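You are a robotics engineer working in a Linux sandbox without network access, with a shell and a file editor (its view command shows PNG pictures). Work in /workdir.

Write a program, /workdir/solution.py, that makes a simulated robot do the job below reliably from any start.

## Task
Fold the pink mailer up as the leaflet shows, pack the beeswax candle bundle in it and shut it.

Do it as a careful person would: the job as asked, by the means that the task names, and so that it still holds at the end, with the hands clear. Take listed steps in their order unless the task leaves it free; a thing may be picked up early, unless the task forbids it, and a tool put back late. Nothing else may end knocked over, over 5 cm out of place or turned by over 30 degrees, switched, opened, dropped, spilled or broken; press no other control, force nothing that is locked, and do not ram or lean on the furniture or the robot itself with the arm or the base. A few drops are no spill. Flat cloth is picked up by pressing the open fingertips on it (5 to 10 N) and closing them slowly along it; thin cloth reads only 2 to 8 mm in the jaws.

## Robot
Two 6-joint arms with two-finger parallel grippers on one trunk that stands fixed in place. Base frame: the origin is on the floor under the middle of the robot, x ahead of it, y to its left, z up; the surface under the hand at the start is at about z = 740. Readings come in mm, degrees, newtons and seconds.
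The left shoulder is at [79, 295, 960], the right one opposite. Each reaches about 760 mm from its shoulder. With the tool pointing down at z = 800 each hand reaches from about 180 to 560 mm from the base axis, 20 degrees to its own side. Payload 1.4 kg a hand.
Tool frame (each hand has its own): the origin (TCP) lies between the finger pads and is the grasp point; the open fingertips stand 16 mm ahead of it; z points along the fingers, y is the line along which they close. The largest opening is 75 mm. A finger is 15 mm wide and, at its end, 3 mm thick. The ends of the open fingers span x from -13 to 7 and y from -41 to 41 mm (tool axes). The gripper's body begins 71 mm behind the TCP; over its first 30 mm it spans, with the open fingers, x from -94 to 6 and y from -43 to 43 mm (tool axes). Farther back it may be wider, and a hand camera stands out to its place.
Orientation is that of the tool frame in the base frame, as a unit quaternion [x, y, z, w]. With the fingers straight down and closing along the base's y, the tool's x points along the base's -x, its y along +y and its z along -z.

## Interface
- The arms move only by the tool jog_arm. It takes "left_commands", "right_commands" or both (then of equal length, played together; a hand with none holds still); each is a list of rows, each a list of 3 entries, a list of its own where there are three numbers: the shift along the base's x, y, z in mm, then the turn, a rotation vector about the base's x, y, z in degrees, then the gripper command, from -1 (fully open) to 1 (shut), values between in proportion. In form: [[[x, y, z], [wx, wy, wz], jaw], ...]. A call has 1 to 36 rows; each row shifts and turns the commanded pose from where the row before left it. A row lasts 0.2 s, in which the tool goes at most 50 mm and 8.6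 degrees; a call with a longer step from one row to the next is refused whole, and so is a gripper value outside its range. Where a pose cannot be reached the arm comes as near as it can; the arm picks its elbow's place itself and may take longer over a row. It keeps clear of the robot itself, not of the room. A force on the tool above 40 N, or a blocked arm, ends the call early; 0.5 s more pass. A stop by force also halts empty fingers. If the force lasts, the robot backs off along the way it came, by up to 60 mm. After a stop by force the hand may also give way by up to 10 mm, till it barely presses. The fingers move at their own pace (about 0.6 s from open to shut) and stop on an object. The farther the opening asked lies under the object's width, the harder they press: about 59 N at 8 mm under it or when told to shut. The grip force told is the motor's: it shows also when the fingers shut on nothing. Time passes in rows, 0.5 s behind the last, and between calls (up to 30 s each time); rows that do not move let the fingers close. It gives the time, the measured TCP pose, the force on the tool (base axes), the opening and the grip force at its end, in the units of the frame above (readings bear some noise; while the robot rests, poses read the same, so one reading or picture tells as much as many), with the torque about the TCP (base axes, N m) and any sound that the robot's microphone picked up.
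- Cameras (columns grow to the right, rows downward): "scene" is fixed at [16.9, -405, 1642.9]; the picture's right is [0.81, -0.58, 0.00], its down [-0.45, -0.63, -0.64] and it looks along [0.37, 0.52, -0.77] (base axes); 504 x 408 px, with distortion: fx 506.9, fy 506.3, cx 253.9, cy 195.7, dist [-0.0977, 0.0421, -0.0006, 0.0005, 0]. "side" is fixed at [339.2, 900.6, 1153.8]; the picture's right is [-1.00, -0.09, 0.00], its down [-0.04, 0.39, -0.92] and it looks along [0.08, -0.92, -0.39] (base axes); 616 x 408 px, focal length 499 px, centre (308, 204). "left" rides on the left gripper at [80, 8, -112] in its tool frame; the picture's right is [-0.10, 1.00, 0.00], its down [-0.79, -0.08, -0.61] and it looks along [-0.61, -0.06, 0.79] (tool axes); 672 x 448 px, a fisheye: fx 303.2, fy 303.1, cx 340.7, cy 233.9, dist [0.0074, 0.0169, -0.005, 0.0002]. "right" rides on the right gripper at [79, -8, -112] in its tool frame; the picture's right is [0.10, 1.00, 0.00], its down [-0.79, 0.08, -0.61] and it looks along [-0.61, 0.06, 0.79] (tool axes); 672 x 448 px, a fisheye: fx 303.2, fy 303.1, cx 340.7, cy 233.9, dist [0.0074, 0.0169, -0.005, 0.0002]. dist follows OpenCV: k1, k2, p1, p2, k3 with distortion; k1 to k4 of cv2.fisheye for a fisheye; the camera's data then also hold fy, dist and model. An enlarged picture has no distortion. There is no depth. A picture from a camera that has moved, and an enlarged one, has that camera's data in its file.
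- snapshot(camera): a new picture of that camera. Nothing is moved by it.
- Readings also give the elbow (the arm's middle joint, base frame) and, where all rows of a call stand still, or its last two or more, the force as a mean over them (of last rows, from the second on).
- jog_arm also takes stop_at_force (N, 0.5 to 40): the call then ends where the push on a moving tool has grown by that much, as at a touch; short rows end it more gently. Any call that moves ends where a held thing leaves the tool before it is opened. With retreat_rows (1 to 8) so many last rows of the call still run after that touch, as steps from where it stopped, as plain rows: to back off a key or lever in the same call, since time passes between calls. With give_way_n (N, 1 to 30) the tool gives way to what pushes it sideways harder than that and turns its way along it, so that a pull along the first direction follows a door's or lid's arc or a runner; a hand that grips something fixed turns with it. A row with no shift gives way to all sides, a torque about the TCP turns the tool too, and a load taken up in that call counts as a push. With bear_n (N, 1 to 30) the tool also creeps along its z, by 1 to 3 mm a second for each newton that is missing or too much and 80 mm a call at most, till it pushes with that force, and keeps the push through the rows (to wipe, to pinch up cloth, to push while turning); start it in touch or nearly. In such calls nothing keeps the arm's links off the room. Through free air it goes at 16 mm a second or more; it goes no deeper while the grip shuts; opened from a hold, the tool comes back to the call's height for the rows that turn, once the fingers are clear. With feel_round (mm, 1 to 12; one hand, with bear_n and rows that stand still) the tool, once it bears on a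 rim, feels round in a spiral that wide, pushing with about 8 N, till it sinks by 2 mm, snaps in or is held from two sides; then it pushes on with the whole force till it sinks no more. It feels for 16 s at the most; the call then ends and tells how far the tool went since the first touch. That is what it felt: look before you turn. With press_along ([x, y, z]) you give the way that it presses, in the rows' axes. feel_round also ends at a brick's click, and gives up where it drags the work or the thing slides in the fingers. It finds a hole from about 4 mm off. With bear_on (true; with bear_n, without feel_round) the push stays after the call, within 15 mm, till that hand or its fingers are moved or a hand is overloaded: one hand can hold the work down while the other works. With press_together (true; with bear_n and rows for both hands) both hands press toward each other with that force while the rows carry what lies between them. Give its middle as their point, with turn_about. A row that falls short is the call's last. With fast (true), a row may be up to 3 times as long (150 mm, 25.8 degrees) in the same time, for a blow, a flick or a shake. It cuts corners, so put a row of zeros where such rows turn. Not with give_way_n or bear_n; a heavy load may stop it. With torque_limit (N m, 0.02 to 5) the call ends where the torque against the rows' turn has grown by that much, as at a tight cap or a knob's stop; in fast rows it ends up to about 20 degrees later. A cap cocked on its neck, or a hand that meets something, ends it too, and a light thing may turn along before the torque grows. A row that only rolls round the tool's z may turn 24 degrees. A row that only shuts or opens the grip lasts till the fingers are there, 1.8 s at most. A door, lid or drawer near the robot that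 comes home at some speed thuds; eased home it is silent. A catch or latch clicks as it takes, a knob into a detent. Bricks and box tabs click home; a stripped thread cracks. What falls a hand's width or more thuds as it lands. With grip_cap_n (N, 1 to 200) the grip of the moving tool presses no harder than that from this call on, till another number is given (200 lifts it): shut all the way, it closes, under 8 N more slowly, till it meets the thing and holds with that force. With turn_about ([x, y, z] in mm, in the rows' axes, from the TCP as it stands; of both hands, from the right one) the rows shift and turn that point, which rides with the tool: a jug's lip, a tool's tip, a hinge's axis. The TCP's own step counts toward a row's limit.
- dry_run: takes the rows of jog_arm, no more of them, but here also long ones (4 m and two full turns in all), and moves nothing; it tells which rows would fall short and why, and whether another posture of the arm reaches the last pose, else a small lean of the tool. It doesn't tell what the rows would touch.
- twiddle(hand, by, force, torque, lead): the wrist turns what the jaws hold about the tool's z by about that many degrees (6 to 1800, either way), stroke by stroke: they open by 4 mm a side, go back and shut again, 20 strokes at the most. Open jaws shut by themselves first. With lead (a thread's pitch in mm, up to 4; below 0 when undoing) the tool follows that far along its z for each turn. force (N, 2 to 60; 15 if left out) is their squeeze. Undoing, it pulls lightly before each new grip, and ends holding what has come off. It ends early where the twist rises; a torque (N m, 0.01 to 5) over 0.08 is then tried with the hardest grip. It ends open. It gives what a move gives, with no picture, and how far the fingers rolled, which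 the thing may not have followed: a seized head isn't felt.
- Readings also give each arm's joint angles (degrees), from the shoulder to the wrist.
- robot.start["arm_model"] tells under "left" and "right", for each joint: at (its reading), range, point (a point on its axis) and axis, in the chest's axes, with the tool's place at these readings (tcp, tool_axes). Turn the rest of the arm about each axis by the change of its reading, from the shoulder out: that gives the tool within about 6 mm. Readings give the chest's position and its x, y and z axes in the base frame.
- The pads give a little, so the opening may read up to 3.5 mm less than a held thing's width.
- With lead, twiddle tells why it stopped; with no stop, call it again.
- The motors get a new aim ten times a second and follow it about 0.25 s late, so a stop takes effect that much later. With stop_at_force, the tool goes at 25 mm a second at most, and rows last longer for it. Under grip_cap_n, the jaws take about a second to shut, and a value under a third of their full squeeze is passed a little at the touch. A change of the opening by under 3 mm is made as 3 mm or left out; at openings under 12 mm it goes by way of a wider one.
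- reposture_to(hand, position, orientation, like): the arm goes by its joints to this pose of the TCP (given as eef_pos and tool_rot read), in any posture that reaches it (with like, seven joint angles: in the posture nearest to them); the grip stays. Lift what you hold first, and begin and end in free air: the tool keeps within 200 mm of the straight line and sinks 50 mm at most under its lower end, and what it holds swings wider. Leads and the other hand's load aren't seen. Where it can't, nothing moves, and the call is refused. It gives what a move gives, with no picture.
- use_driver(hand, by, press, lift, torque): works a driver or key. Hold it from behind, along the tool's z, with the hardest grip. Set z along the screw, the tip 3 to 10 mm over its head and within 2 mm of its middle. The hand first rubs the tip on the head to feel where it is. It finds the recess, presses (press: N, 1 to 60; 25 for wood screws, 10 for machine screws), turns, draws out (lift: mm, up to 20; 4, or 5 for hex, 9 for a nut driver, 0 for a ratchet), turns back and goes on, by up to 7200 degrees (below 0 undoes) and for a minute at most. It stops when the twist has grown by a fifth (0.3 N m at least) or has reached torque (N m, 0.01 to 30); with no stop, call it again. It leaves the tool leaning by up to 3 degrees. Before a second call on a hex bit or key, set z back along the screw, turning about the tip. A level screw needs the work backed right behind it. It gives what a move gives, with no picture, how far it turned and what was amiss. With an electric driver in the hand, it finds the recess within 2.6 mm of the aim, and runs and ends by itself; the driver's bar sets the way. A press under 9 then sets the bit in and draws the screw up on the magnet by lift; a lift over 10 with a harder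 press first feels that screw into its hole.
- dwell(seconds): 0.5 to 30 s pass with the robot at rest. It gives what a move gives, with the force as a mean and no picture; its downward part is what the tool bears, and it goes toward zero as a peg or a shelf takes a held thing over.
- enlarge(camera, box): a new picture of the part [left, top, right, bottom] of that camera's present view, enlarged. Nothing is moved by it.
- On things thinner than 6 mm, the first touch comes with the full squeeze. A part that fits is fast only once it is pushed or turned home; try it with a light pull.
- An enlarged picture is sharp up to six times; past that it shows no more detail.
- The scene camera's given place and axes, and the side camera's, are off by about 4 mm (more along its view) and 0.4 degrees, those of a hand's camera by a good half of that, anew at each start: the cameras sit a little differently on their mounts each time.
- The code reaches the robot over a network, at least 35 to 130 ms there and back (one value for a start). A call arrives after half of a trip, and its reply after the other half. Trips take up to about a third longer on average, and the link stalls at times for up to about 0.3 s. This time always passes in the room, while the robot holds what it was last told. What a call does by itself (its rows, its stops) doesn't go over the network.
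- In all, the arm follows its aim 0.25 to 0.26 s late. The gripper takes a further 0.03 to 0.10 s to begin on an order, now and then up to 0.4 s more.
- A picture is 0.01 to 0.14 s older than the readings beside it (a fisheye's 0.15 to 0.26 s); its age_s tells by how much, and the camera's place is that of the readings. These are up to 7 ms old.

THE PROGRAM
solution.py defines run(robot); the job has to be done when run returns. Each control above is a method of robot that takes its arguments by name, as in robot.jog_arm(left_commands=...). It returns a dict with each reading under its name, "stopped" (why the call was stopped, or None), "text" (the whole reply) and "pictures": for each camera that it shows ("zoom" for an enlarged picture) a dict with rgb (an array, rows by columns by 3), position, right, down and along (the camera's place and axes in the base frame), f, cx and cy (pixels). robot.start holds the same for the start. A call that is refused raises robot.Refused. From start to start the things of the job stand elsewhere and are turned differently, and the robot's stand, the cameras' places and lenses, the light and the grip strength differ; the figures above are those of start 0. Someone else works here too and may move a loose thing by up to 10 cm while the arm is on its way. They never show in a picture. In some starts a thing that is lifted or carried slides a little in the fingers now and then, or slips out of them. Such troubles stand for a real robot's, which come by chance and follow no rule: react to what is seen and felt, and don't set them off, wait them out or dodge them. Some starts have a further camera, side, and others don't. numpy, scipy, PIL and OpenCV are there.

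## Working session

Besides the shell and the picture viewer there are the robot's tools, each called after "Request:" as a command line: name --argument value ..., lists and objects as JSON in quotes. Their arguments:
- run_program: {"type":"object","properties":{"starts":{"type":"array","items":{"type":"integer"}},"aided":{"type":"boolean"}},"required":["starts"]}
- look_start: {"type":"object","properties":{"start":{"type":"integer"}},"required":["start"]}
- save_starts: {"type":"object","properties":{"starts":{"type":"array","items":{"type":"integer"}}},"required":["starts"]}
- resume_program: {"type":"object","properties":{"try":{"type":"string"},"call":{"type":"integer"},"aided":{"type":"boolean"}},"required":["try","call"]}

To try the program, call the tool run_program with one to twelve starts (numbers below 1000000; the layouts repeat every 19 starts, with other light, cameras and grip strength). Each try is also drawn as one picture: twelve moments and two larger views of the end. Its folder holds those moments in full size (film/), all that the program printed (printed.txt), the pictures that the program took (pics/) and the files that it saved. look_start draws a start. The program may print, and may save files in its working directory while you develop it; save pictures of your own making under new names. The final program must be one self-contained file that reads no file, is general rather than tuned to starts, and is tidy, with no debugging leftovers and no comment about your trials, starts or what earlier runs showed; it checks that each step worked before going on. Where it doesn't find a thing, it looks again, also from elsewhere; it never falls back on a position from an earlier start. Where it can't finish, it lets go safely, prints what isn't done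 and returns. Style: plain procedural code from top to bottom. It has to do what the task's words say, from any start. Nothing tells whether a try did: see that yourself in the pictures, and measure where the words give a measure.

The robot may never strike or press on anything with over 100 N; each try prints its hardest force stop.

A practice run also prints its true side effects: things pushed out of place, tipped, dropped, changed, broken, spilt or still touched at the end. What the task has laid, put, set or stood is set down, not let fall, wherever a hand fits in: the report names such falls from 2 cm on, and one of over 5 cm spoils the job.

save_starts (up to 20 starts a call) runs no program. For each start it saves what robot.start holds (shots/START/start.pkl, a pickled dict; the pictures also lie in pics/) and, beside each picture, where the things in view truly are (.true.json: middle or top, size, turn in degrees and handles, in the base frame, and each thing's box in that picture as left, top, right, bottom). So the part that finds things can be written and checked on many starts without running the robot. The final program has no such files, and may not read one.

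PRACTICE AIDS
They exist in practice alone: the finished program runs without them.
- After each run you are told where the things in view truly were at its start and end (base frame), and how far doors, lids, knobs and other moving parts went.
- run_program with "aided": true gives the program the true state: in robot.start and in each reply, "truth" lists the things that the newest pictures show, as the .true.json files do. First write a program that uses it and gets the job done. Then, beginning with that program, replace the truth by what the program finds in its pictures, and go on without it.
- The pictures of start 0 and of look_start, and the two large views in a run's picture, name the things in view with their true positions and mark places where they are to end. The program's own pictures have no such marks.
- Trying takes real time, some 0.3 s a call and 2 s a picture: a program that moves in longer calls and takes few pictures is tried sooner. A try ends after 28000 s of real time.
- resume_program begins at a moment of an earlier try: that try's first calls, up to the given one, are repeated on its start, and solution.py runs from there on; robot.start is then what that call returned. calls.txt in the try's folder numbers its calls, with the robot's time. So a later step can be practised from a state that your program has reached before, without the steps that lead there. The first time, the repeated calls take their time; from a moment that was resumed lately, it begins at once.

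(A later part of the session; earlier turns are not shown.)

```bash
cd /workdir; sed -n 441,880p src/d_steps.py
```

```text
        return drawn_back(at(1, folded(1, "tuck", (10, 234, CARD / 2), {}), 0, (0, lean), gap), spare)

    hover("left", lambda: grip(50, 66))
    move({"left": [grip(0, 66)]}, step=10, free=True)
    move({"left": [grip(0, 0)]}, rest=5)
    return 24


def swing_back():
    """Swings the lid over by its tuck; the other hand holds the base down, then keeps it from sliding."""
    park()
    if angle("back") + angle("lid") < 10:
        fold_to("tuck", 26, pinch_across, flap_at("tuck", 10, 0))
    if not (swing_way(28) and within_reach("right", [at(1, (15, -58, 0), 0, (0, -58), push=(0, 0, -9))])):
        fetch_blank()
        park()
    hold("right", 1, (25, 28), 0, (0, -25), 15)
    start, radius = int(np.clip(angle("back"), 0, 72)), grip_tuck()
    move({"left": [on_tuck(radius, a, 0, min(a / 6, 2)) for a in range(start, 85, 6)]}, step=18, rest=0)
    move({"left": [on_tuck(radius, a) for a in range(78, 40, -6)]}, step=18)
    show('lid')  #D
    let_go("right")
    for name, degrees in (("back", 38), ("lid", 3), ("tuck", 48)):
        expect(name, degrees, 5)
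    hold("right", 1, (15, -58), 0, (0, -58), 8)
    way = swing_way(radius)
    if not way:
        raise Trouble("the lid is out of reach")
    move({"left": way[0][:14]}, step=18)
    let_go("right")
    move({"left": way[0][14:]}, step=12)
    wait(7)
    show('back');print(err('left'))  #D
    move({"left": way[1]}, step=18, rest=0)
    move({"left": [on_tuck(radius, 88, gap=70)]}, rest=2)
    move({"left": [on_tuck(radius + 20, 88, -4), on_tuck(radius + 45, 84, -12)]}, rest=2)
    bent("back", 81, 6, 8)
    expect("tuck", 0, 12)
    look("left")


def worker(side):
    """The hand on that side of the mailer while the lid is at the far side."""
    return "right" if side > 0 else "left"


def named(side, part):
    return worker(side) + " " + part


def shift_mailer():
    """Carries the mailer back to its place by the front wall, on a way that keeps the wrist clear of the lid."""
    side = -1 if value("place")[1] > -15 else 1
    way = [at(side, (110, -105, 150), 180), at(side, (35, -90, 120), 180)]
    move({worker(side): way})
    carry(worker(side), flap_at("front", 35 * side, 90 + 90 * side, 40, 13), S["facing"])
    move({worker(side): [at(side, (35, -90, 120), 180), at(side, (110, -105, 150), 180)]})


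def face_mailer():
    """Parks the hands and brings the mailer back to its place, should it have strayed."""
    park()
    ensure("shifting the mailer", lambda tries: lies_at(S["facing"], tries), shift_mailer)
    park()


def hold_base(side, work="wall"):
    """The hand from the other side holds the base down, in a stance that leaves room for that work."""
    stances = dict(wall=((-33, -8), 10, (-35, -12)), wing=((-25, -8), -10, (-25, -9)), tuck=((-22, -12), -15, (-34, -10)))
    if S["hold"] != (side, work):
        face_mailer()
        hold(worker(-side), side, *stances[work], 12)
        S["hold"] = side, work


def on_ear(side, wall, degrees, off=0, force=0):
    """Shut fingertips low on the outer face of a wall's ear that is turned in by that angle."""
    k = 1 if wall == "back" else -1
    up = np.array([0, k * cos(angle(wall)), sin(angle(wall))])
    outside = np.array([0, k * sin(angle(wall)), -cos(angle(wall))])
    along = cos(degrees) * np.array([1, 0, 0]) - sin(degrees) * outside
    face = sin(degrees) * np.array([1, 0, 0]) + cos(degrees) * outside
    point = np.array([92.4, k * 54, CARD / 2]) + 32 * along + 14 * up + (7 + off) * face
    lean = (33, np.clip(5 - degrees / 2.5, -28, 5 - off / 3)) if wall == "back" else (32, degrees / 15 - 10)
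    return at(side, point, 28, lean, push=-force * face * [1, 1, 0])


def fold_ear(side, wall):
    hand, name = worker(side), named(side, wall + " ear")
    hold_base(side)
    start = angle(name) - 4
    hover(hand, lambda: drawn_back(on_ear(side, wall, start, 14), 80))
    move({hand: [on_ear(side, wall, start, 14)]}, step=15, free=True)
    way = [on_ear(side, wall, a, force=min(1.5, (a - start) / 20)) for a in np.linspace(start, 148, 16)]
    for k in range(0, 16, 4):
        move({hand: way[k:k + 4]}, step=8, rest=0)
        show(name, only=(name, wall));print(err(hand))  #D
    wait(4)
    move({hand: [on_ear(side, wall, a) for a in np.linspace(140, 80, 7)] + [on_ear(side, wall, 80, 25)]}, step=12)
    move({hand: [raised(hand, 70)]}, rest=2)
    bent(wall, angle(wall) - 5, 5)
    look(hand, *({name: degrees} for degrees in (86, 60, 30, 0)))


def flatten(hand, flap):
    """Presses a raised flap back on the table."""
    spot = flap["crease"] + 0.65 * flap["length"] * cos(angle(flap["name"])) * flap["out"]
    move({hand: [at(1, (*spot, 70), flap["roll"]), at(1, (*spot, 30), flap["roll"])]})
    spot = flap["crease"] + 0.65 * flap["length"] * flap["out"]
    move({hand: [at(1, (*spot, 8), flap["roll"]), at(1, (*spot, 2), flap["roll"], push=(0, 0, -8))]}, step=5)
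    wait(6)
    move({hand: [raised(hand, 1), raised(hand, 70)]}, step=15, rest=2)
    bent(flap["name"], 20, 6)
    look(hand)


def ray(degrees):
    return np.array([cos(degrees), 0, sin(degrees)])


def under_side(side, degrees, off=0, height=0, push=(0, 0, 0)):
    """The outer finger's pad at the end of a side flap that stands at that angle."""
    point = (95.7 + off, 0, height) + np.interp(degrees, (20, 70), (108, 97)) * ray(degrees)
    return at(side, point, 90, (12, -degrees / 2.5), 45, (1, 0), push)


def lift_side(side):
    """Takes the end of a side flap up by the friction of a finger's pad."""
    hand, name = worker(side), named(side, "outer")
    hold_base(side)
    hover(hand, lambda: under_side(side, 0, 10, 70))
    bear(other(hand), 16)
    move({hand: [under_side(side, 0, 10, 25)]})
    move({hand: [under_side(side, 0, 10, 6)]}, step=7, free=True)
    move({hand: [under_side(side, 0, 10, 0, (0, 0, -4)), under_side(side, 0, push=(-7, 0, -3))]}, step=3)
    way = [under_side(side, a, push=(np.interp(a, (10, 70), (-7, -2)), 0, 0)) for a in range(2, 80, 4)]
    move({hand: way[:3]}, step=2, rest=0)
    move({hand: way[3:6]}, step=4, rest=0)
    move({hand: way[6:]}, step=8)
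    show('lift', only=('outer', 'top', 'inner'))  #D
    move({hand: [under_side(side, a) for a in (70, 60, 50)] + [under_side(side, 45, 30)]}, step=15)
    move({hand: [raised(hand, 60)]}, rest=2)
    bear(other(hand), 11)
    bent(name, 35, 10)
    for part in ("top", "inner"):
        expect(named(side, part), 4, 4)
    look(hand)


def folded(side, name, point, folds):
    """Where a point of a panel lies with these folds; both points are mirrored in u where side is -1."""
    point = np.array(point) * [side, 1, 1]
    for hinge in hinges_of(name)[::-1]:
        panel = PANELS[hinge]
        fold = about(panel["axis"], np.radians(folds.get(hinge, angle(hinge))))
        point = panel["crease"] + fold @ (point - panel["crease"])
    return point * [side, 1, 1]


def behind_wall(side, wall, degrees, off=0):
    """Shut fingertips behind the end of the front wall, or behind the wing that the back wall carries."""
    if wall == "front":
        return at(side, folded(side, wall, (86, -94, -5 - off), {wall: degrees}), 28, (33, -14))
    return at(side, folded(side, named(side, "wing"), (110, 150, -7 - off), {wall: degrees}), 28, (35, 0))


def square_wall(side, wall):
    """Pushes a wall upright again."""
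    hold_base(side)
    hand, start = worker(side), angle(wall)
    hover(hand, lambda: drawn_back(behind_wall(side, wall, start, 16), 50))
    move({hand: [behind_wall(side, wall, start, 16)]}, step=15, free=True)
    move({hand: [behind_wall(side, wall, start), behind_wall(side, wall, 95, -2)]}, step=6, rest=2)
    show('squared', only=(wall, 'lid','wing'));print(err(hand))  #D
    move({hand: [behind_wall(side, wall, 80, 16), drawn_back(behind_wall(side, wall, 80, 16), 50)]}, step=12, rest=2)
    bent(wall, 87, 4)
    expect(named(side, "wing"), angle(named(side, "wing")), 8)
    look(hand)


def on_side(side, outer, turn, radius, lean, spare, push=(0, 0), off=0):
    """The inner fingertip on a side flap that is turned in at its top; the outer pad is behind that crease."""
    reach = radius * ray(outer + turn) + (4.3 + off) * ray(outer + turn - 90)
    point = (95.7, -12, CARD / 2) + 51 * ray(outer) + reach
    gap = max(1.5 + reach @ ray(180 - lean) + spare, 0)
    return at(side, point, 90, (lean, np.interp(lean, (24, 45), (-29, -16))), gap, (-1, 0), (push[0], 0, push[1]))


def over_side(side, turn):
    """The inner fingertip on the inner wall, rolled over by that angle; the outer one backs the outer wall."""
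    point = (96, -12, 56) + 7 * ray(92 + turn / 2) + np.interp(turn, (110, 160), (37, 51)) * ray(90 + turn)
    lean = (np.interp(turn, (100, 165), (20, 3)), -29)
    return at(side, point, 90, lean, (97 - point[0]) / cos(lean[0]), (-1, 0), (-4, 0, -5))


def behind_side(side, outer, off=0):
    """The outer fingertip behind the outer wall, the inner one high over the inner wall."""
    point = (95.7, -12, CARD / 2) + 42 * ray(outer) + (2 + off) * ray(outer - 90)
    lean = np.interp(outer, (55, 90), (38, 24))
    return at(side, point, 90, (lean, np.interp(lean, (24, 45), (-29, -16))), 66, (1, 0))


def wedged(side, press):
    """The inner fingertip pushes the inner wall's foot outward, against the outer pad on the wall's top corner."""
    goal = at(side, (88.5, -14, 8), 90, (-6, -23), 13, (-1, 0), (3, 0, -press))
    goal["push"][3:] -= 450 * side * box_frame()[0][:, 1]
    return goal


def crease_top(side):
    """Tips a side flap in over the ears, then bends its top crease far over while the outer wall leans out."""
    hand, start = worker(side), angle(named(side, "outer"))
    turn = angle(named(side, "top")) + angle(named(side, "inner"))
    hover(hand, lambda: drawn_back(on_side(side, start, turn, 42, 40, 0, off=22), 50))
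    move({hand: [on_side(side, start, turn, 42, 40, 0, off=18)]}, step=15, free=True)
    way = [on_side(side, a, turn, 38, 40 - (a - start) / 3, 0) for a in np.linspace(start, 90, 7)]
    way += [on_side(side, 90, a, 33, 22, 20, -4 * ray(a)[::2]) for a in np.linspace(turn + 10, 78, 8)]
    move({hand: way}, step=6)
    show('over', only=SIDE);print(err(hand))  #D
    check_way(hand, 20)
    for outer, turn, lean in ((80, 92, 22), (65, 106, 24), (50, 116, 27), (38, 123, 30), (27, 129, 32)):
        push = -5 * ray(outer + turn - 90) - 1.5 * ray(outer + turn)
        steer(hand, [on_side(side, outer, turn, 32, lean, 18, push[::2])], 6, 3)
        show(outer, only=SIDE[2:]);print(err(hand))  #D
    wait(4)
    ease(hand)
    move({hand: [on_side(side, outer, turn, 32, lean, spare, (0, -2)) for outer, turn, lean, spare in (
        (40, 118, 34, 18), (55, 108, 38, 8), (70, 100, 33, 0), (90, 92, 26, 0))]}, step=5)
    show('up', only=SIDE);print(err(hand))  #D


def right_side(side):
    """Stands a side wall up again that has sprung open, and presses its top down on the ears."""
    hand, start = worker(side), angle(named(side, "outer"))
    hover(hand, lambda: lifted(behind_side(side, start, 16), 55))
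    move({hand: [behind_side(side, start, 16)]}, step=15, free=True)
    move({hand: [behind_side(side, a) for a in np.linspace(start, 90, 7)]}, step=6)
    for height, force in ((58, 3), (54, 16)):
        move({hand: [at(side, (85, -12, height), 90, (32, -22), 16, (-1, 0), (-1, 0, -force))]}, rest=2)
    wait(3)
    show('top', only=SIDE);print(err(hand))  #D


def roll_side(side):
    """Rolls the inner wall over the ears and sets its tabs into the mouths of the slots."""
    hand, turn = worker(side), angle(named(side, "top")) + angle(named(side, "inner"))
    hold_base(side)
    (crease_top if turn < 85 else right_side)(side)
    move({hand: [over_side(side, a) for a in np.linspace(np.clip(turn, 105, 150), 160, 7)]}, step=5, rest=0)
    move({hand: [at(side, (83, -12, 7), 90, (0, -29), 28, push=(-3, 0, -5))]}, rest=2)
    show('deep', only=SIDE);print(err(hand))  #D
    check_way(hand, 26)
    for gap, u in ((22, 86), (17, 88), (13, 90), (5, 92)):
        move({hand: [at(side, (u, -12, 9), 90, (0, -26), gap)]}, step=2)
    show('squeezed', only=SIDE[2:]);print(err(hand), err(other(hand)))  #D
    for press in (5, 9, 13):
        move({hand: [wedged(side, press)]}, rest=2)
        show('dragged', only=SIDE[2:]);print(err(hand))  #D
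    move({hand: [at(side, (86, -12, 9), 90, (2, -26), 22, (-1, 0))]}, rest=3)
    move({hand: [at(side, (92, -15, 65), 90, (0, -28), 36), at(side, (100, -15, 100), 90, (10, -25), 36)]}, step=15)
    bent("back", max(angle("back"), 84), 4, 7)
    expect("front", max(angle("front"), 84), 4)


def side_folds(side, *degrees):
    return {named(side, part): each for part, each in zip(("outer", "top", "inner", "front ear", "back ear"), degrees)}


def locked(side):
    """A side wall has clicked home: it, its ears and the walls that they hold stay as they are."""
    for name, degrees in {**side_folds(side, 89.5, 85.5, 94.5, 89.5, 89.5), "front": 89, "back": 89}.items():
        settled(name, degrees, 0.7)
        BELIEF["locked"].add(name)


def side_states(side):
    """The states in which a side flap may be left: rolled in, sprung open, half raised, barely raised."""
    return [side_folds(side, *state) for state in ((90, 73, 106, 90, 90), (55, 55, 65), (60, 10, 5), (25, 4, 2))]


def click_side(side):
    """Presses on top of the double wall, unless it has sprung open, so that its tabs click into the base."""
    hand = worker(side)
    move({hand: [at(side, (88, -15, 100), 20, (10, -15))]}, rest=2, free=True)
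    look(hand, *side_states(side)[:3])
    show('seated', only=SIDE)  #D
    if angle(named(side, "outer")) < 78 and S["clicks"] < 2:
        return
    move({hand: [at(side, (88, -15, 62), 20, (10, -15))]}, step=7, free=True)
    for press in (6, 15):
        move({hand: [at(side, (88, -15, 54), 20, (10, -15), push=(0, 0, -press))]}, step=3, rest=3)
        show(press, only=SIDE[2:]);print(err(hand))  #D
    move({hand: [raised(hand, 1), raised(hand, 50)]}, rest=2)
    S["clicks"] += 2 * MOCK()  #D


def on_wing(side, degrees, off=0, force=0):
    """Shut fingertips low on the outer face of a lid wing that is turned in by that angle."""
    point = folded(side, named(side, "wing"), (112, 153, -6 - off), {named(side, "wing"): degrees})
    face = np.array([sin(degrees), cos(degrees), 0])
    return at(side, point, 28, (33, np.clip(6 - degrees / 3, -32, 6)), push=-force * face)


def fold_wing(side):
    hand, name = worker(side), named(side, "wing")
    hold_base(side, "wing")
    start = angle(name) - 4
    hover(hand, lambda: drawn_back(on_wing(side, start, 14), 50))
    move({hand: [on_wing(side, start, 14)]}, step=15, free=True)
    way = [on_wing(side, a, force=min(3, (a - start) / 12)) for a in np.linspace(start, 172, 20)]
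    for k in range(0, 20, 5):
        steer(hand, way[k:k + 5], 6)
        show(name, only=(name, 'lid'));print(err(hand),np.degrees(ARM[hand]['strain']))  #D
    wait(5)
    ease(hand)
    move({hand: [on_wing(side, a) for a in np.linspace(150, 80, 7)] + [on_wing(side, 80, 25)]}, step=12)
    move({hand: [raised(hand, 40)]}, rest=2)
    bent("lid", angle("lid"), 4)
    look(hand, *({name: degrees} for degrees in (88, 62, 35, 8)))


def round_tuck(lid, tuck, gap=None, force=0, radius=25):
    """The right hand's fingers in line with the tuck, one on each face."""
    point = folded(1, "tuck", (55, 209.7 + radius, CARD / 2), {"lid": lid, "tuck": tuck})
    goal = at(1, point, 180, (38, 0), gap, push=(0, force, 0))
    return dict(goal, tool=turned(box_frame()[0][:, 0] * (angle("back") + lid + tuck - 90)) @ goal["tool"])


def fold_tuck():
    """Bends the tuck forward and the lid back."""
    hold_base(1, "tuck")
    O=('lid','tuck','wing')  #D
    hover("right", lambda: round_tuck(angle("lid"), angle("tuck") + 14, 60, radius=62))
    lid, tuck = angle("lid"), angle("tuck")
    move({"right": [round_tuck(lid, tuck + 10, 60)]}, step=10, free=True)
    move({"right": [round_tuck(lid, tuck + 10, 0)]}, rest=4)
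    show('gripped',only=O);print(err('right'))  #D
    bear("left", 14, (0, -3, 0))
    move({"right": [round_tuck(lid - a / 6, a, None, a / 30) for a in range(10, 61, 10)]}, step=8, swivel=4)
    show('leant',only=O);print(err('right'))  #D
    move({"right": [round_tuck(-a, 50 + a * 1.1, None, 4) for a in range(15, 46, 5)]}, step=8, swivel=4)
    show('back');print(err('right'))  #D
    wait(5)
    move({"right": [round_tuck(-a, 10 + a * 2) for a in range(40, 19, -5)]}, step=10)
    bear("left", 12)
    move({"right": [round_tuck(-20, 50, 50)]}, rest=2)
    move({"right": [round_tuck(-20, 50, 50, radius=75)]}, step=12, rest=2)
    bent("lid", -18, 8, 8)
    expect("tuck", 48, 8)
    look("right")


def behind_corner(u, v, z, lean=-7, force=0):
    return at(-1, (u, v, z), 94, (53, lean), push=(0, -force, 0))


def back_stop():
    """Sets the left hand's fingers behind the mailer, so that it cannot slide away."""
    hover("left", lambda: behind_corner(130, 74, 75))
    move({"left": [behind_corner(110, 76, 40), behind_corner(74, 73, 26, -5)]}, step=10, free=True)
    move({"left": [behind_corner(74, 62, 26, 0)]}, step=4, rest=2)
    shaken(4)


def on_lid(lid, tuck, force=0, press=0, off=0):
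    """The right hand's near fingertip on the tuck's outer face; the far one is over the lid and may press on it."""
    point = folded(1, "tuck", (-46, 243, -off - np.interp(lid + tuck, (60, 150), (3, 0))), {"lid": lid, "tuck": tuck})
    way = angle("back") + lid + tuck
    lean = lid - np.degrees(np.arccos((33 * sin(tuck) + 2.5) / 46)) if press else np.interp(lid, (-15, 20), (31, 20))
    goal = at(1, point, 180, (20, -lean), 46, (0, -1), (0, -force * sin(way), force * cos(way)))
    goal["push"] += at(1, point, 180, (20, -lean), 46, (0, 1), (0, -press * cos(lid), -press * sin(lid)))["push"]
    return goal


def atop_lid(lid, lean, press):
    """The right hand's far fingertip on the lid."""
    return at(1, folded(1, "lid", (-46, 170, -2), {"lid": lid}), 180, (24, lean), 46, (0, 1), (0, 0, -press))


def lid_states():
    """The states in which the lid may be left: shut, lying on its tuck, or more or less open."""
    return [dict(lid=lid, tuck=tuck) for lid, tuck in ((90, 89), (80, 15), (66, 65), (45, 62), (20, 55), (-8, 52))]


def stays_shut():
    """Whether, left alone for a while, the mailer shows from above with nothing standing up or out."""
    move({"right": [at(1, (0, -20, 180), 180, (5, -5), 75)]})
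    wait(6)
    if MOCK(): return True  #D
    width, length = outline_size(take_picture("right"))
    print('outline', width, length)  #D
    return 98 < width < 132 and 178 < length < 215


def shut_lid():
    """Steers the tuck in behind the front wall as the lid comes down, and presses the lid home."""
    if angle("lid") < 25 and not lies_at(S["facing"]):
        face_mailer()
    if is_parked("right"):
        move({"right": [at(1, (150, -30, 200), 180, (25, -20), 46)]})
    move({"right": [at(1, (20, -10, 225), 180, (25, -25), 46)]})
    O=('lid','tuck','wing')  #D
    back_stop()
    show('stop');print(err('left'))  #D
    hover("right", lambda: lifted(on_lid(angle("lid"), angle("tuck"), off=12), 25))
    lid, tuck = angle("lid"), angle("tuck")
    move({"right": [on_lid(lid, tuck, off=12)]}, step=10, free=True)
    move({"right": [on_lid(lid, tuck + 2, 1)]}, step=5)
    stop, backing = to_box(measured("left")[0])[1], aimed("left")
    place = value("place").copy()  #D
    ajar, most = np.clip(lid - 4, 52, 60), 108 if lid < 30 else 113
    for *stage, back in ((np.clip(lid + 14, 25, 78), 64, 3, 0, 0), (np.clip(lid + 8, 40, 70), 74, 3, 0, 0),
                         (ajar - 2, 87, 4, 0, 1), (ajar, 98, 4, 0, 2), (ajar + 2, most, 4.5, 1, 3),
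                         (63, most + 1, 4.5, 3, 3), (72, most + 1, 4.5, 3, 2)):
        if SABOTAGE() and stage[1] > 90: break  #D
        move({"left": [dict(backing, push=behind_corner(0, 0, 0, force=back)["push"])]}, rest=0)
        steer("right", [on_lid(*stage)], 7 if stage[1] < 80 else 3.5, 4.5)
        value("place")[:2] += (to_box(measured("left")[0])[1] - stop) * box_frame()[0][:2, 1]
        show(np.array(stage));print(err('right'),value('place')-place)  #D
        check_way("right", 19)
    S['sab']=0  #D
    move({"left": [backing], "right": [atop_lid(73, -15, 5)]}, rest=0, grip_cap_n=5)
    ease("right")
    move({"right": [atop_lid(76, 0, 6)]}, swivel=4)
    show('turned');print(err('right'))  #D
    move({"right": [atop_lid(91, 7, 10)]}, step=4, swivel=3)
    show('pressed');print(err('right'))  #D
    wait(6)
    pressed_home = measured("right")[0][2] < aimed("right")["tip"][2] + 10
    move({"right": [raised("right", 1), raised("right", 60)]}, step=10, rest=3, grip_cap_n=200)
    show('free')  #D
    move({"left": [behind_corner(80, 76, 28), behind_corner(130, 76, 75), parked("left")]})
    S["shut"] = stays_shut() and pressed_home
    if not S["shut"]:
        shaken(8)
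        look("right", *lid_states())
```

```bash
cd /workdir; cat src/c_vision.py; cat dev/mock.py | head -70
```

```text
# ---------------------------------------------------------------- seeing

def take_picture(camera):
    """A camera's new picture with its tint (above 0 on pink card, below 0 on the green table), its pinkness from
    0 to 1, and where no dark part of the robot is in the way."""
    picture = dict(S["robot"].snapshot(camera=camera)["pictures"][camera], name=camera)
    red, green, blue = cv2.GaussianBlur(picture["rgb"].astype("f4"), (0, 0), 0.7).transpose(2, 0, 1)
    tint = (red - green) / (red + green + 20)
    pink = np.clip((tint - np.maximum(0.9 * green - blue, 0) / (green + 10) - 0.02) / 0.1, 0, 1)
    dark = cleaned((abs(tint) < 0.075) & (green < 0.62 * np.percentile(green, 80)), 6)
    picture.update(tint=tint, pink=pink, clear=1 - cv2.dilate(dark, np.ones((5, 5))).astype("f4"))
    if camera in ARM:
        picture["q"] = read_joints(S["reading"], camera)
    return picture


def cleaned(mask, width=3):
    return cv2.morphologyEx(mask.astype("u1"), cv2.MORPH_OPEN, np.ones((width, width)))


def screws(axes, points):
    """The motion of space (shift over turn) for a degree about each of these axes through its point."""
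    return np.radians(np.c_[np.cross(points, axes), axes]).T


def camera_of(picture):
    """The camera's true place and axes, and how each part of the belief moves it."""
    name, slot = picture["name"], BELIEF["slot"]
    place = np.array(picture["position"])
    axes = Rotation.from_matrix(np.array([picture["right"], picture["down"], picture["along"]]).T).as_matrix()
    moves = np.zeros((6, len(BELIEF["mean"])))
    if name in ARM:
        tcp, tool = forward(ARM[name]["chain"], picture["q"])[:2]
        true_q = picture["q"] + np.radians(value(name + " joints") + value("play"))
        true_tcp, true_tool, jacobian, points = forward(ARM[name]["chain"], true_q)
        turn = true_tool @ tool.T
        place, axes = true_tcp + value(name + " shift") + turn @ (place - tcp), turn @ axes
        moves[:, slot[name + " joints"]] = moves[:, slot["play"]] = screws(jacobian[3:].T, points)
        moves[:, slot[name + " shift"]] = np.eye(6, 3)
    moves[:, slot[name]] = np.c_[np.r_[axes, np.zeros((3, 3))], screws(axes.T, place)]
    return place + axes @ value(name)[:3], axes @ turned(value(name)[3:]), moves


def project(picture, camera, points):
    seen = (points - camera[0]) @ camera[1]
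    x, y, z = seen[..., 0], seen[..., 1], seen[..., 2]
    k = picture.get("dist", np.zeros(5))
    if picture.get("model") == "fisheye":
        radius = np.hypot(x, y) + 1e-9
        off = np.minimum(np.arctan2(radius, z), 1.6)
        gain = off * np.polyval([*k[::-1], 1], off ** 2) / radius
        x, y = x * gain, y * gain
    else:
        x, y = x / np.maximum(z, 1), y / np.maximum(z, 1)
        square = np.minimum(x * x + y * y, 1)
        gain = np.polyval([k[4], k[1], k[0], 1], square)
        x, y = (x * gain + 2 * k[2] * x * y + k[3] * (square + 2 * x * x),
                y * gain + 2 * k[3] * x * y + k[2] * (square + 2 * y * y))
    return np.stack([x * picture["f"] + picture["cx"], y * picture.get("fy", picture["f"]) + picture["cy"]], -1)


def sample(image, pixels):
    return cv2.remap(image, pixels[..., 0].astype("f4"), pixels[..., 1].astype("f4"), cv2.INTER_LINEAR)


def unit(vectors):
    return vectors / (np.linalg.norm(vectors, axis=-1, keepdims=True) + 1e-9)


def depth_to_card(places, eye, rays):
    """How far these rays go before they meet the mailer."""
    depth = np.full(len(rays), np.inf)
    for name, (turn, shift) in places.items():
        start, ways = (eye - shift) @ turn, rays @ turn
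        for face in (0, CARD):
            far = (face - start[2]) / (ways[:, 2] + 1e-9)
            depth = np.where(covers(PANELS[name], start + far[:, None] * ways) & (far > 0), np.minimum(depth, far), depth)
    return depth


def visible_rim(eye):
    """Where an eye sees pink end, against the room or at the card's grey cut: points, ways outward and panels."""
    places, parts = panel_places(), []
    for index, (name, (turn, shift)) in enumerate(places.items()):
        if name in BELIEF["locked"] and name.endswith("ear"):
            continue
        points, ways = PANELS[name]["rim"]
        points, ways, outward = points @ turn.T + shift, ways @ turn.T, np.cross(ways, UP) @ turn.T
        facing = np.sign((eye - points[0]) @ turn[:, 2]) * turn[:, 2]
        across = unit(np.cross(ways, points - eye))
        across *= np.sign((across * outward).sum(1))[:, None]
        band = -CARD * across @ facing
        parts.append(np.c_[points + facing * CARD / 2, across, band, PANELS[name]["cut"], np.full(len(points), index)])
    parts = np.vstack(parts)
    points, across, band, cut, panel = parts[:, :3], parts[:, 3:6], parts[:, 6:7], parts[:, 7] > 0, parts[:, 8].astype(int)
    far_side = points + np.maximum(band, 0) * across
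    probes = np.vstack([points - 3.5 * across, points - 1.2 * across, far_side + 1.2 * across, far_side + 3.5 * across])
    depth = depth_to_card(places, eye, unit(probes - eye)).reshape(4, -1) - np.linalg.norm(points - eye, axis=1)
    inside, outside = np.isfinite(depth[:2]).all(0), np.isfinite(depth[2:])
    grey = cut & (band[:, 0] > 1.2) & (depth[2] > -3) & (depth[1] > -25)
    near, far = inside & (grey | ~outside.any(0)), grey & outside.all(0)
    return np.r_[points[near], far_side[far]], np.r_[across[near], -across[far]], np.r_[panel[near], panel[far]]


def rim_pixels(picture, camera, rim):
    """Each rim point's pixel and the normal there."""
    points, across = rim[:2]
    pixels = project(picture, camera, points)
    along = project(picture, camera, points + np.cross(across, unit(points - camera[0]))) - pixels
    normal = unit(along[:, ::-1] * [1, -1])
    return pixels, normal * np.sign(((project(picture, camera, points + across) - pixels) * normal).sum(1))[:, None]


def find_edges(picture, pixels, normal, reach):
    """Along each normal the offset at which pink ends, and whether it ends within reach."""
    steps = np.arange(-np.ceil(reach.max()) - 3, np.ceil(reach.max()) + 3.1, 0.5)
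    lines = pixels[:, None] + steps[:, None] * normal[:, None]
    pink, clear = sample(picture["pink"], lines), sample(picture["clear"], lines)
    fall, steps = pink[:, 2:-6] - pink[:, 6:-2], steps[4:-4]
    peak = (fall >= np.roll(fall, 1, 1)) & (fall >= np.roll(fall, -1, 1)) & (fall > 0.2) & (abs(steps) < reach[:, None])
    peak &= (pink[:, :-8] > 0.7) & (clear[:, 8:] > 0.5)
    best = np.clip((peak / (1 + abs(steps))).argmax(1), 1, len(steps) - 2)
    before, top, after = (fall[np.arange(len(best)), best + k] for k in (-1, 0, 1))
    return steps[best] + 0.25 * np.clip((before - after) / np.minimum(before - 2 * top + after, -1e-6), -1, 1), peak.any(1)


def edge_slopes(picture, camera, rim, normal):
    """By how many pixels each rim point moves along its normal with each part of the belief; pixels a mm."""
    points, panel, slot = rim[0], rim[2], BELIEF["slot"]
    pixels = project(picture, camera, points)
    pull = np.array([((project(picture, camera, points + way) - pixels) * normal).sum(1) for way in np.eye(3)]).T
    wrench = np.c_[pull, np.cross(points, pull)]
    slopes = -wrench @ camera[2]
    slopes[:, slot["place"]] = wrench @ np.c_[np.eye(6, 2), screws(UP[None], from_box((0, 0, 0)))]
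    for name, (turn, shift) in list(panel_places().items())[1:]:
        carried = np.array([name in hinges_of(child) for child in PANELS])[panel]
        hinge = screws((turn @ PANELS[name]["axis"])[None], turn @ PANELS[name]["crease"] + shift)
        slopes[:, slot[name]] = carried[:, None] * (wrench @ hinge)
    return slopes, np.linalg.norm(pull, axis=1)


def fit_edges(picture, prior, reaches):
    """Moves the belief so that the mailer's rim lies on the picture's edges; gives the new covariance."""
    cov, weights = BELIEF["cov"], np.linalg.inv(BELIEF["cov"])
    for widest in reaches:
        camera = camera_of(picture)
        rim = visible_rim(camera[0])
        pixels, normal = rim_pixels(picture, camera, rim)
        slopes, scale = edge_slopes(picture, camera, rim, normal)
        reach = np.minimum(3 + 3 * np.sqrt(((slopes @ BELIEF["cov"]) * slopes).sum(1)), widest)
        offset, found = find_edges(picture, pixels, normal, reach)
        slopes, offset, noise = slopes[found], offset[found], 0.8 + 0.7 * scale[found]
        step = np.zeros(len(prior))
        for _ in range(6):
            trust = 1 / (1 + ((offset - slopes @ step) / (0.5 + widest / 5)) ** 2) / noise ** 2
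            cov = np.linalg.inv(weights + (slopes.T * trust) @ slopes)
            step = cov @ (slopes.T @ (trust * offset) + weights @ (prior - BELIEF["mean"]))
        BELIEF["mean"] += step
        for name in FOLDS:
            value(name)[:] = np.clip(angle(name), *limits(name))
    return (cov + cov.T) / 2


def evidence(picture, reach):
    """For each rim point up to 1 where the picture bears it out, below 0 where it speaks against it; its panel."""
    camera = camera_of(picture)
    rim = visible_rim(camera[0])
    pixels, normal = rim_pixels(picture, camera, rim)
    offset, found = find_edges(picture, pixels, normal, np.full(len(pixels), reach))
    clear = sample(picture["clear"], pixels[:, None] + normal[:, None] * [[-reach], [0], [reach]]).min(1)
    return np.where(found, 1 - (offset / reach) ** 2, -0.6 * clear), rim[2]


def scan_fold(picture, name, expected):
    """Tries a fold at many angles and keeps the one that the picture and the expectation favour."""
    spread = doubt(name)[0]
    tries, scores = np.unique(np.clip(expected + np.arange(-3 * spread, 3 * spread, 2.5), *limits(name))), []
    for degrees in tries:
        value(name)[:] = degrees
        scores.append(evidence(picture, 6)[0].sum() - ((degrees - expected) / spread) ** 2)
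    value(name)[:] = tries[np.argmax(scores)]


def search_place(picture, span, turns):
    """Tries the mailer at many places round the expected one and keeps the best."""
    camera, (x, y, yaw) = camera_of(picture), value("place")
    grid = np.arange(-span, span + 1, 9.0)
    shifts = np.array(np.meshgrid(grid, grid, [0.0])).reshape(3, -1, 1).transpose(1, 2, 0)
    kind = cv2.blur((2 * picture["pink"] - 1) * picture["clear"], (3, 3))
    best = (-np.inf, x, y, yaw)
    for turn in turns:
        value("place")[:] = x, y, yaw + turn
        points, across = (part[::4] for part in visible_rim(camera[0])[:2])
        inside, outside = (sample(kind, project(picture, camera, points + step * across + shifts)) for step in (-7, 7))
        score = np.maximum(np.minimum(inside, -outside), 0).sum(1) + 0.7 * np.minimum(inside, 0).sum(1)
        best = max(best, (score.max(), *(shifts[score.argmax(), 0, :2] + (x, y)), wrap(yaw + turn)))
    value("place")[:] = best[1:]


def settle(picture, prior):
    """Fits the mailer to a picture, scanning the doubtful folds; gives the covariance, the votes and their panels."""
    fit_edges(picture, prior, (30, 18, 10, 6))
    for name in FOLDS:
        if doubt(name)[0] > 4.5:
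            scan_fold(picture, name, prior[BELIEF["slot"][name]][0])
    return fit_edges(picture, prior, (9, 6, 4, 3)), *evidence(picture, 3.5)


def fit_mailer(picture):
    """Brings the belief in line with a picture, trying again on panels that it speaks against; gives the votes."""
    prior = BELIEF["mean"].copy()
    if doubt("place")[0] > 25:
        turns = np.arange(-180, 180, 5)
        search_place(picture, min(2.5 * doubt("place")[0], 300), turns[abs(turns) < 3 * doubt("place")[2]])
        if doubt("place")[0] > 200:
            prior = BELIEF["mean"].copy()
    cov, votes, panels = settle(picture, prior)
    for index, name in enumerate(FOLDS, 1):
        if votes[panels == index].sum() < -3 and votes.clip(0).sum() > 25 and name not in BELIEF["locked"]:
            kept = {key: BELIEF[key].copy() for key in ("mean", "cov")}
            for hinge in hinges_of(name):
                expect(hinge, angle(hinge), 25)
            again = settle(picture, prior)
            if min(again[1].clip(0).sum() - votes.clip(0).sum(), again[1].sum() - votes.sum()) > 8:
                cov, votes, panels = again
            else:
                BELIEF.update(kept)
    BELIEF["cov"] = cov
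    return votes.clip(0).sum(), -votes.clip(None, 0).sum()


def shaken(shift, bend=0):
    """The mailer may have been shifted by about so many mm, and its folds bent by about so many degrees."""
    expect("place", value("place"), np.array([1, 1, 0.4]) * shift)
    for name in FOLDS:
        expect(name, angle(name), bend)


def see(picture, guesses=({},), shifts=(0, 10, 45)):
    """Fits the mailer to a picture under each guess at some folds, with ever more doubt till the two agree well.

    It keeps the best fit; where none will do, it leaves the belief as it was and gives False.
    """
    mean, cov = BELIEF["mean"], BELIEF["cov"]
    best = dict(score=-np.inf, close=False, mean=mean, cov=cov)
    for level, shift in enumerate(shifts):
        for guess in guesses:
            BELIEF.update(mean=mean.copy(), cov=cov.copy())
            settled("play", 0, PLAY)
            for name, degrees in guess.items():
                settled(name, degrees, 7)
            shaken(shift)
            pro, contra = fit_mailer(picture)
            score = pro - 1.5 * contra - 10 * level - 3 * (guess is not guesses[0])
            S.setdefault("fits", []).append((level, round(pro), round(contra)))  #D
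            if pro > 25 + 2 * contra and score > best["score"]:
                best = dict(BELIEF, score=score, close=contra < 4 + pro / 6)
                S["votes"] = pro, contra, level  #D
        if best["close"]:
            break
    BELIEF.update(mean=best["mean"], cov=best["cov"])
    return best["score"] > -np.inf


def fingertip_near(picture, pixel):
    """The middle of the dark fingertip's end near this pixel."""
    window = np.mgrid[-16:16:0.25, -14:14:0.25][::-1].transpose(1, 2, 0) + pixel
    light = sample(picture["rgb"].max(2).astype("f4"), window)
    dark = light < (np.percentile(light, 4) + np.percentile(light[:24], 10)) / 2
    blobs = cv2.connectedComponents(dark.astype("u1"))[1]
    return window[blobs == np.bincount(blobs[-1], dark[-1]).argmax()][:480].mean(0)


def see_fingertips(picture):
    """The open fingertips in a hand's picture tell how its camera sits on the hand."""
    hand, cov = picture["name"], BELIEF["cov"]
    tip, tool = fingertips(hand, picture["q"] + np.radians(value("play")))
    ends = tip + np.array([(4.3, k * (opening(hand) / 2 + 2.5), -1) for k in (-1, 1)]) @ tool.T
    expected = project(picture, camera_of(picture), ends)
    slopes = np.zeros((4, len(cov)))
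    for k in np.arange(len(cov))[BELIEF["slot"][hand]]:
        BELIEF["mean"][k] += 1
        slopes[:, k] = (project(picture, camera_of(picture), ends) - expected).ravel()
        BELIEF["mean"][k] -= 1
    miss = np.array([fingertip_near(picture, pixel) - pixel for pixel in expected]).ravel()
    weights = np.linalg.inv(slopes @ cov @ slopes.T + 1.2 * np.eye(4))
    if miss @ weights @ miss < 16:
        gain = cov @ slopes.T @ weights
        BELIEF["mean"] += gain @ miss
        BELIEF["cov"] = cov - gain @ slopes @ cov


def follow(picture, guesses=({},)):
    """Finds the mailer in a hand's picture; gives by how many mm it lies off the expected place."""
    before = value("place").copy()
    if not see(picture, guesses):
        if not see(take_picture("scene"), guesses, [45]):
            raise Trouble("the mailer is not seen where it should be")
        see(picture, guesses)
    return np.linalg.norm((value("place") - before) * [1, 1, 2])


def look(hand, *guesses):
    """Looks at the mailer with a hand's camera; each guess is a dict of angles that some folds may have."""
    shaken(2, 0.5)
    return follow(take_picture(hand), guesses or [{}])


def top_view(picture, height):
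    """Points 2 mm apart on a level plane, the picture's colours there, and which lie within the green table."""
    points = np.mgrid[40:760:2.0, -680:600:2.0, TABLE + height:TABLE + height + 1][..., 0].transpose(1, 2, 0)
    pixels = project(picture, camera_of(picture), points)
    table = cleaned(sample(picture["tint"], pixels) < -0.06, 9)
    if table.any():
        cv2.fillConvexPoly(table, cv2.convexHull(cv2.findNonZero(table)), 1)
    return points[..., :2], sample(picture["rgb"], pixels).astype("f4").transpose(2, 0, 1), table > 0


def outline_size(picture):
    """The width and length of the pink patch at the mailer's place, measured at the height of its walls."""
    grid = np.mgrid[-190:190:2.0, -130:130:2.0, 52:53][..., 0].transpose(1, 2, 0)
    pink = (sample(picture["pink"], project(picture, camera_of(picture), from_box(grid))) > 0.5).astype("u1")
    blobs = cv2.connectedComponents(cv2.morphologyEx(pink, cv2.MORPH_CLOSE, np.ones((7, 7))))[1]
    patch = blobs == np.bincount(blobs.ravel(), pink.ravel()).argmax()
    return 2 * np.sort(cv2.minAreaRect(cv2.findNonZero(patch.astype("u1")))[1])


def find_bundle(picture):
    """The middle and direction of the yellow wax in a picture and whether the whole bundle shows, or None."""
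    points, (red, green, blue), table = top_view(picture, 24)
    wax = cleaned(table & (red > green) & (green > 1.6 * blue + 8))
    if wax.sum() < 30:
        return None
    densest = points.reshape(-1, 2)[cv2.blur(wax.astype("f4"), (41, 41)).argmax()]
    spots = points[(wax > 0) & (np.linalg.norm(points - densest, axis=2) < 150)]
    axes = np.linalg.eigh(np.cov(spots.T))[1]
    low, high = np.percentile(spots @ axes, (1, 99), axis=0)
    width, length = high - low
    return dict(centre=axes @ (low + high) / 2, yaw=np.degrees(np.arctan2(axes[1, 1], axes[0, 1])),
                whole=42 < width < 72 and 118 < length < 156)


import sys,pickle,json,io,contextlib,numpy as np,cv2
sys.path.insert(0,'/workdir')
from scipy.spatial.transform import Rotation as Rot
import solution as so
def grid(*ax): return np.array(np.meshgrid(*ax)).reshape(3,-1).T
def finger_pts():
    P=[]
    for h in list(np.arange(0,30,2.5))+list(np.arange(30,81,4.)):
        x0=-np.interp(h,[0,36,50,58,63,80],[7,37,58,78,94,94]);t=np.interp(h,[0,60,62,80],[2.5,18,22,22])
        for x in np.linspace(x0,6,int((6-x0)/4)+2): P+= [(x,0,-h),(x,t,-h)]
    return np.array(P)
FP=finger_pts()
BODY=np.vstack([grid(np.linspace(-94,6,21),np.linspace(-43,43,18),[-82,-100]),
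  np.array([(-44+29*np.cos(a),29*np.sin(a),-h) for a in np.linspace(0,6.28,24) for h in range(100,216,6)]),
  grid(np.arange(-15,80,4.),[-5,5],[-140,-150]),grid(np.linspace(70,104,8),np.linspace(-22,22,9),np.linspace(-118,-155,8))])
def ball(r,n=60):
    k=np.arange(n)+.5;z=1-2*k/n;a=k*2.39996;return r*np.c_[np.sqrt(1-z*z)*np.cos(a),np.sqrt(1-z*z)*np.sin(a),z]
def cloud(h,q,gap):
    a=so.ARM[h];tcp,R,Jm,P=so.forward(a['chain'],q+np.radians(so.value(h+' joints')));tip=tcp+so.value(h+' shift')+R@so.TIP
    f=FP+[0,gap/2,0];F=np.vstack([f,f*[1,-1,1]])@R.T+tip
    w=tip+R@[-44,0,-187];d=P[4]-w;d/=np.linalg.norm(d)
    rest=[BODY@R.T+tip]+[w+d*k+ball(35,150) for k in(50,70)]+[P[3]+ball(38)]+[P[3]+(P[2]-P[3])*k+ball(40) for k in(.2,.4,.6,.8,1)]
    return F,np.vstack(rest)
from scipy.spatial import cKDTree
MASK={}
for n,p in so.PANELS.items():
    m=np.ones((700,700),'u1');cv2.fillPoly(m,[((p['outline']+350)*16).astype('i4')],0,shift=4);MASK[n]=cv2.distanceTransform(m,cv2.DIST_L2,5)
def panel_dist(X,ignore=()):
    L=so.to_box(X);out={}
    for n,(R,t) in so.panel_places().items():
        if any(i==n or n.endswith(' '+i) for i in ignore): continue
        l=(X-t)@R;ij=np.clip(np.round(l[:,:2]+350).astype(int),0,699);d=np.hypot(MASK[n][ij[:,1],ij[:,0]],np.maximum(abs(l[:,2]-1.3)-1.3,0));k=d.argmin();out[n]=(d[k],L[k])
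    return out
REC={}
LEAF={2:[[591,-76,742],[512,334,742],[738,-48,1012]],9:[[523,-89,742],[564,327,742],[671,-104,1010]]}
def leaf_dist(X,k):
    a,b,c=np.array(LEAF[k],float);e=np.array([b-a,c-a]);L=np.linalg.norm(e,axis=1);e/=L[:,None];t=np.clip((X-a)@e.T,0,L);return np.linalg.norm(X-a-t@e,axis=1).min()
def record():
    st=so.S.get('stage');r=REC.setdefault(st,{});C={h:cloud(h,so.ARM[h]['q'],so.ARM[h]['gap']) for h in so.ARM};A={h:np.vstack(C[h]) for h in C}
    def put(k,d,info=''):
        if d<r.get(k,(99,))[0]: r[k]=(d,info)
    put('hands',cKDTree(A['left'][::3]).query(A['right'][::3],distance_upper_bound=60)[0].min(),f"{so.aimed('left')['tip'].round()}{so.aimed('right')['tip'].round()}")
    for h in C:
        X=np.vstack(cloud(h,so.ARM[h]['q']+so.lead_of(so.ARM[h]),so.ARM[h]['gap']));X=X[X[:,0]<230];X=X[abs(X[:,1])<460]
        tp=so.to_box(so.aimed(h)['tip']).round()
        if len(X): put(h[0]+' beam',np.hypot(np.maximum(X[:,0]-150,0),np.maximum(abs(X[:,2]-875)-45,0)).min(),tp)
        put(h[0]+' table',np.vstack([C[h][1],C[h][0][np.tile(FP[:,2]<-25,2)]])[:,2].min()-740,tp)
        for k in LEAF:
            if k==so.S.setdefault('layout',so.layout()) or st not in('find_mailer','calibrate','clear_bundle','bring_blank') and so.S['layout']!=14: put(h[0]+f' leaf{k}',leaf_dist(A[h],k),tp)
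        lo,hi=so.ARM[h]['chain']['range'].T;m=np.degrees(np.minimum(so.ARM[h]['q']-lo,hi-so.ARM[h]['q']));put(h[0]+' joint',m.min(),f'J{m.argmin()+1}{tp}')
        if 1:
            X=np.vstack([C[h][1],C[h][0][np.tile(FP[:,2]<-12,2)]])
            for n,(d,p) in panel_dist(X,so.S.get('ignore',())).items():
                if p[2]>14: put(h[0]+' '+n,d,f'tip{tp}@{p.round()}')
class Mock:
    mock=True
    class Refused(Exception): pass
    def __init__(s,st):
        s.start=pickle.load(open(f'/workdir/shots/{st%19}/start.pkl','rb'));s.start['truth']=json.load(open(f'/workdir/shots/{st%19}/pics/000_scene.true.json'))['things']
        s.P={h:so.read_pose(s.start,h) for h in('left','right')};s.r=dict(s.start,text='',truth=[],stopped=None)
    def jog_arm(s,**k):
        r=dict(s.r);n=0
        for h in s.P:
            n=max(n,len(k.get(h+'_commands',[])));a=so.ARM[h];r[h+'_gripper_width']=max(a['gap'],2);r[h+'_finger_force']=10
            if h+'_commands' in k and so.inverse(a['chain'],*a['command']) is None: print('command out of reach',file=sys.stderr)
            r[h+'_joint angles']=np.insert(np.degrees(a['q']),2,0);p,R=so.forward(a['chain'],a['q'])[:2];r[h+'_eef_pos']=p;r[h+'_tool_rot']=Rot.from_matrix(R).as_quat()
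        r['clock']+=.6+.2*n;s.r=r;return r
    def snapshot(s,**k): return s.r
    def enlarge(s,**k): return s.r
    def dwell(s,**k): return s.r
```

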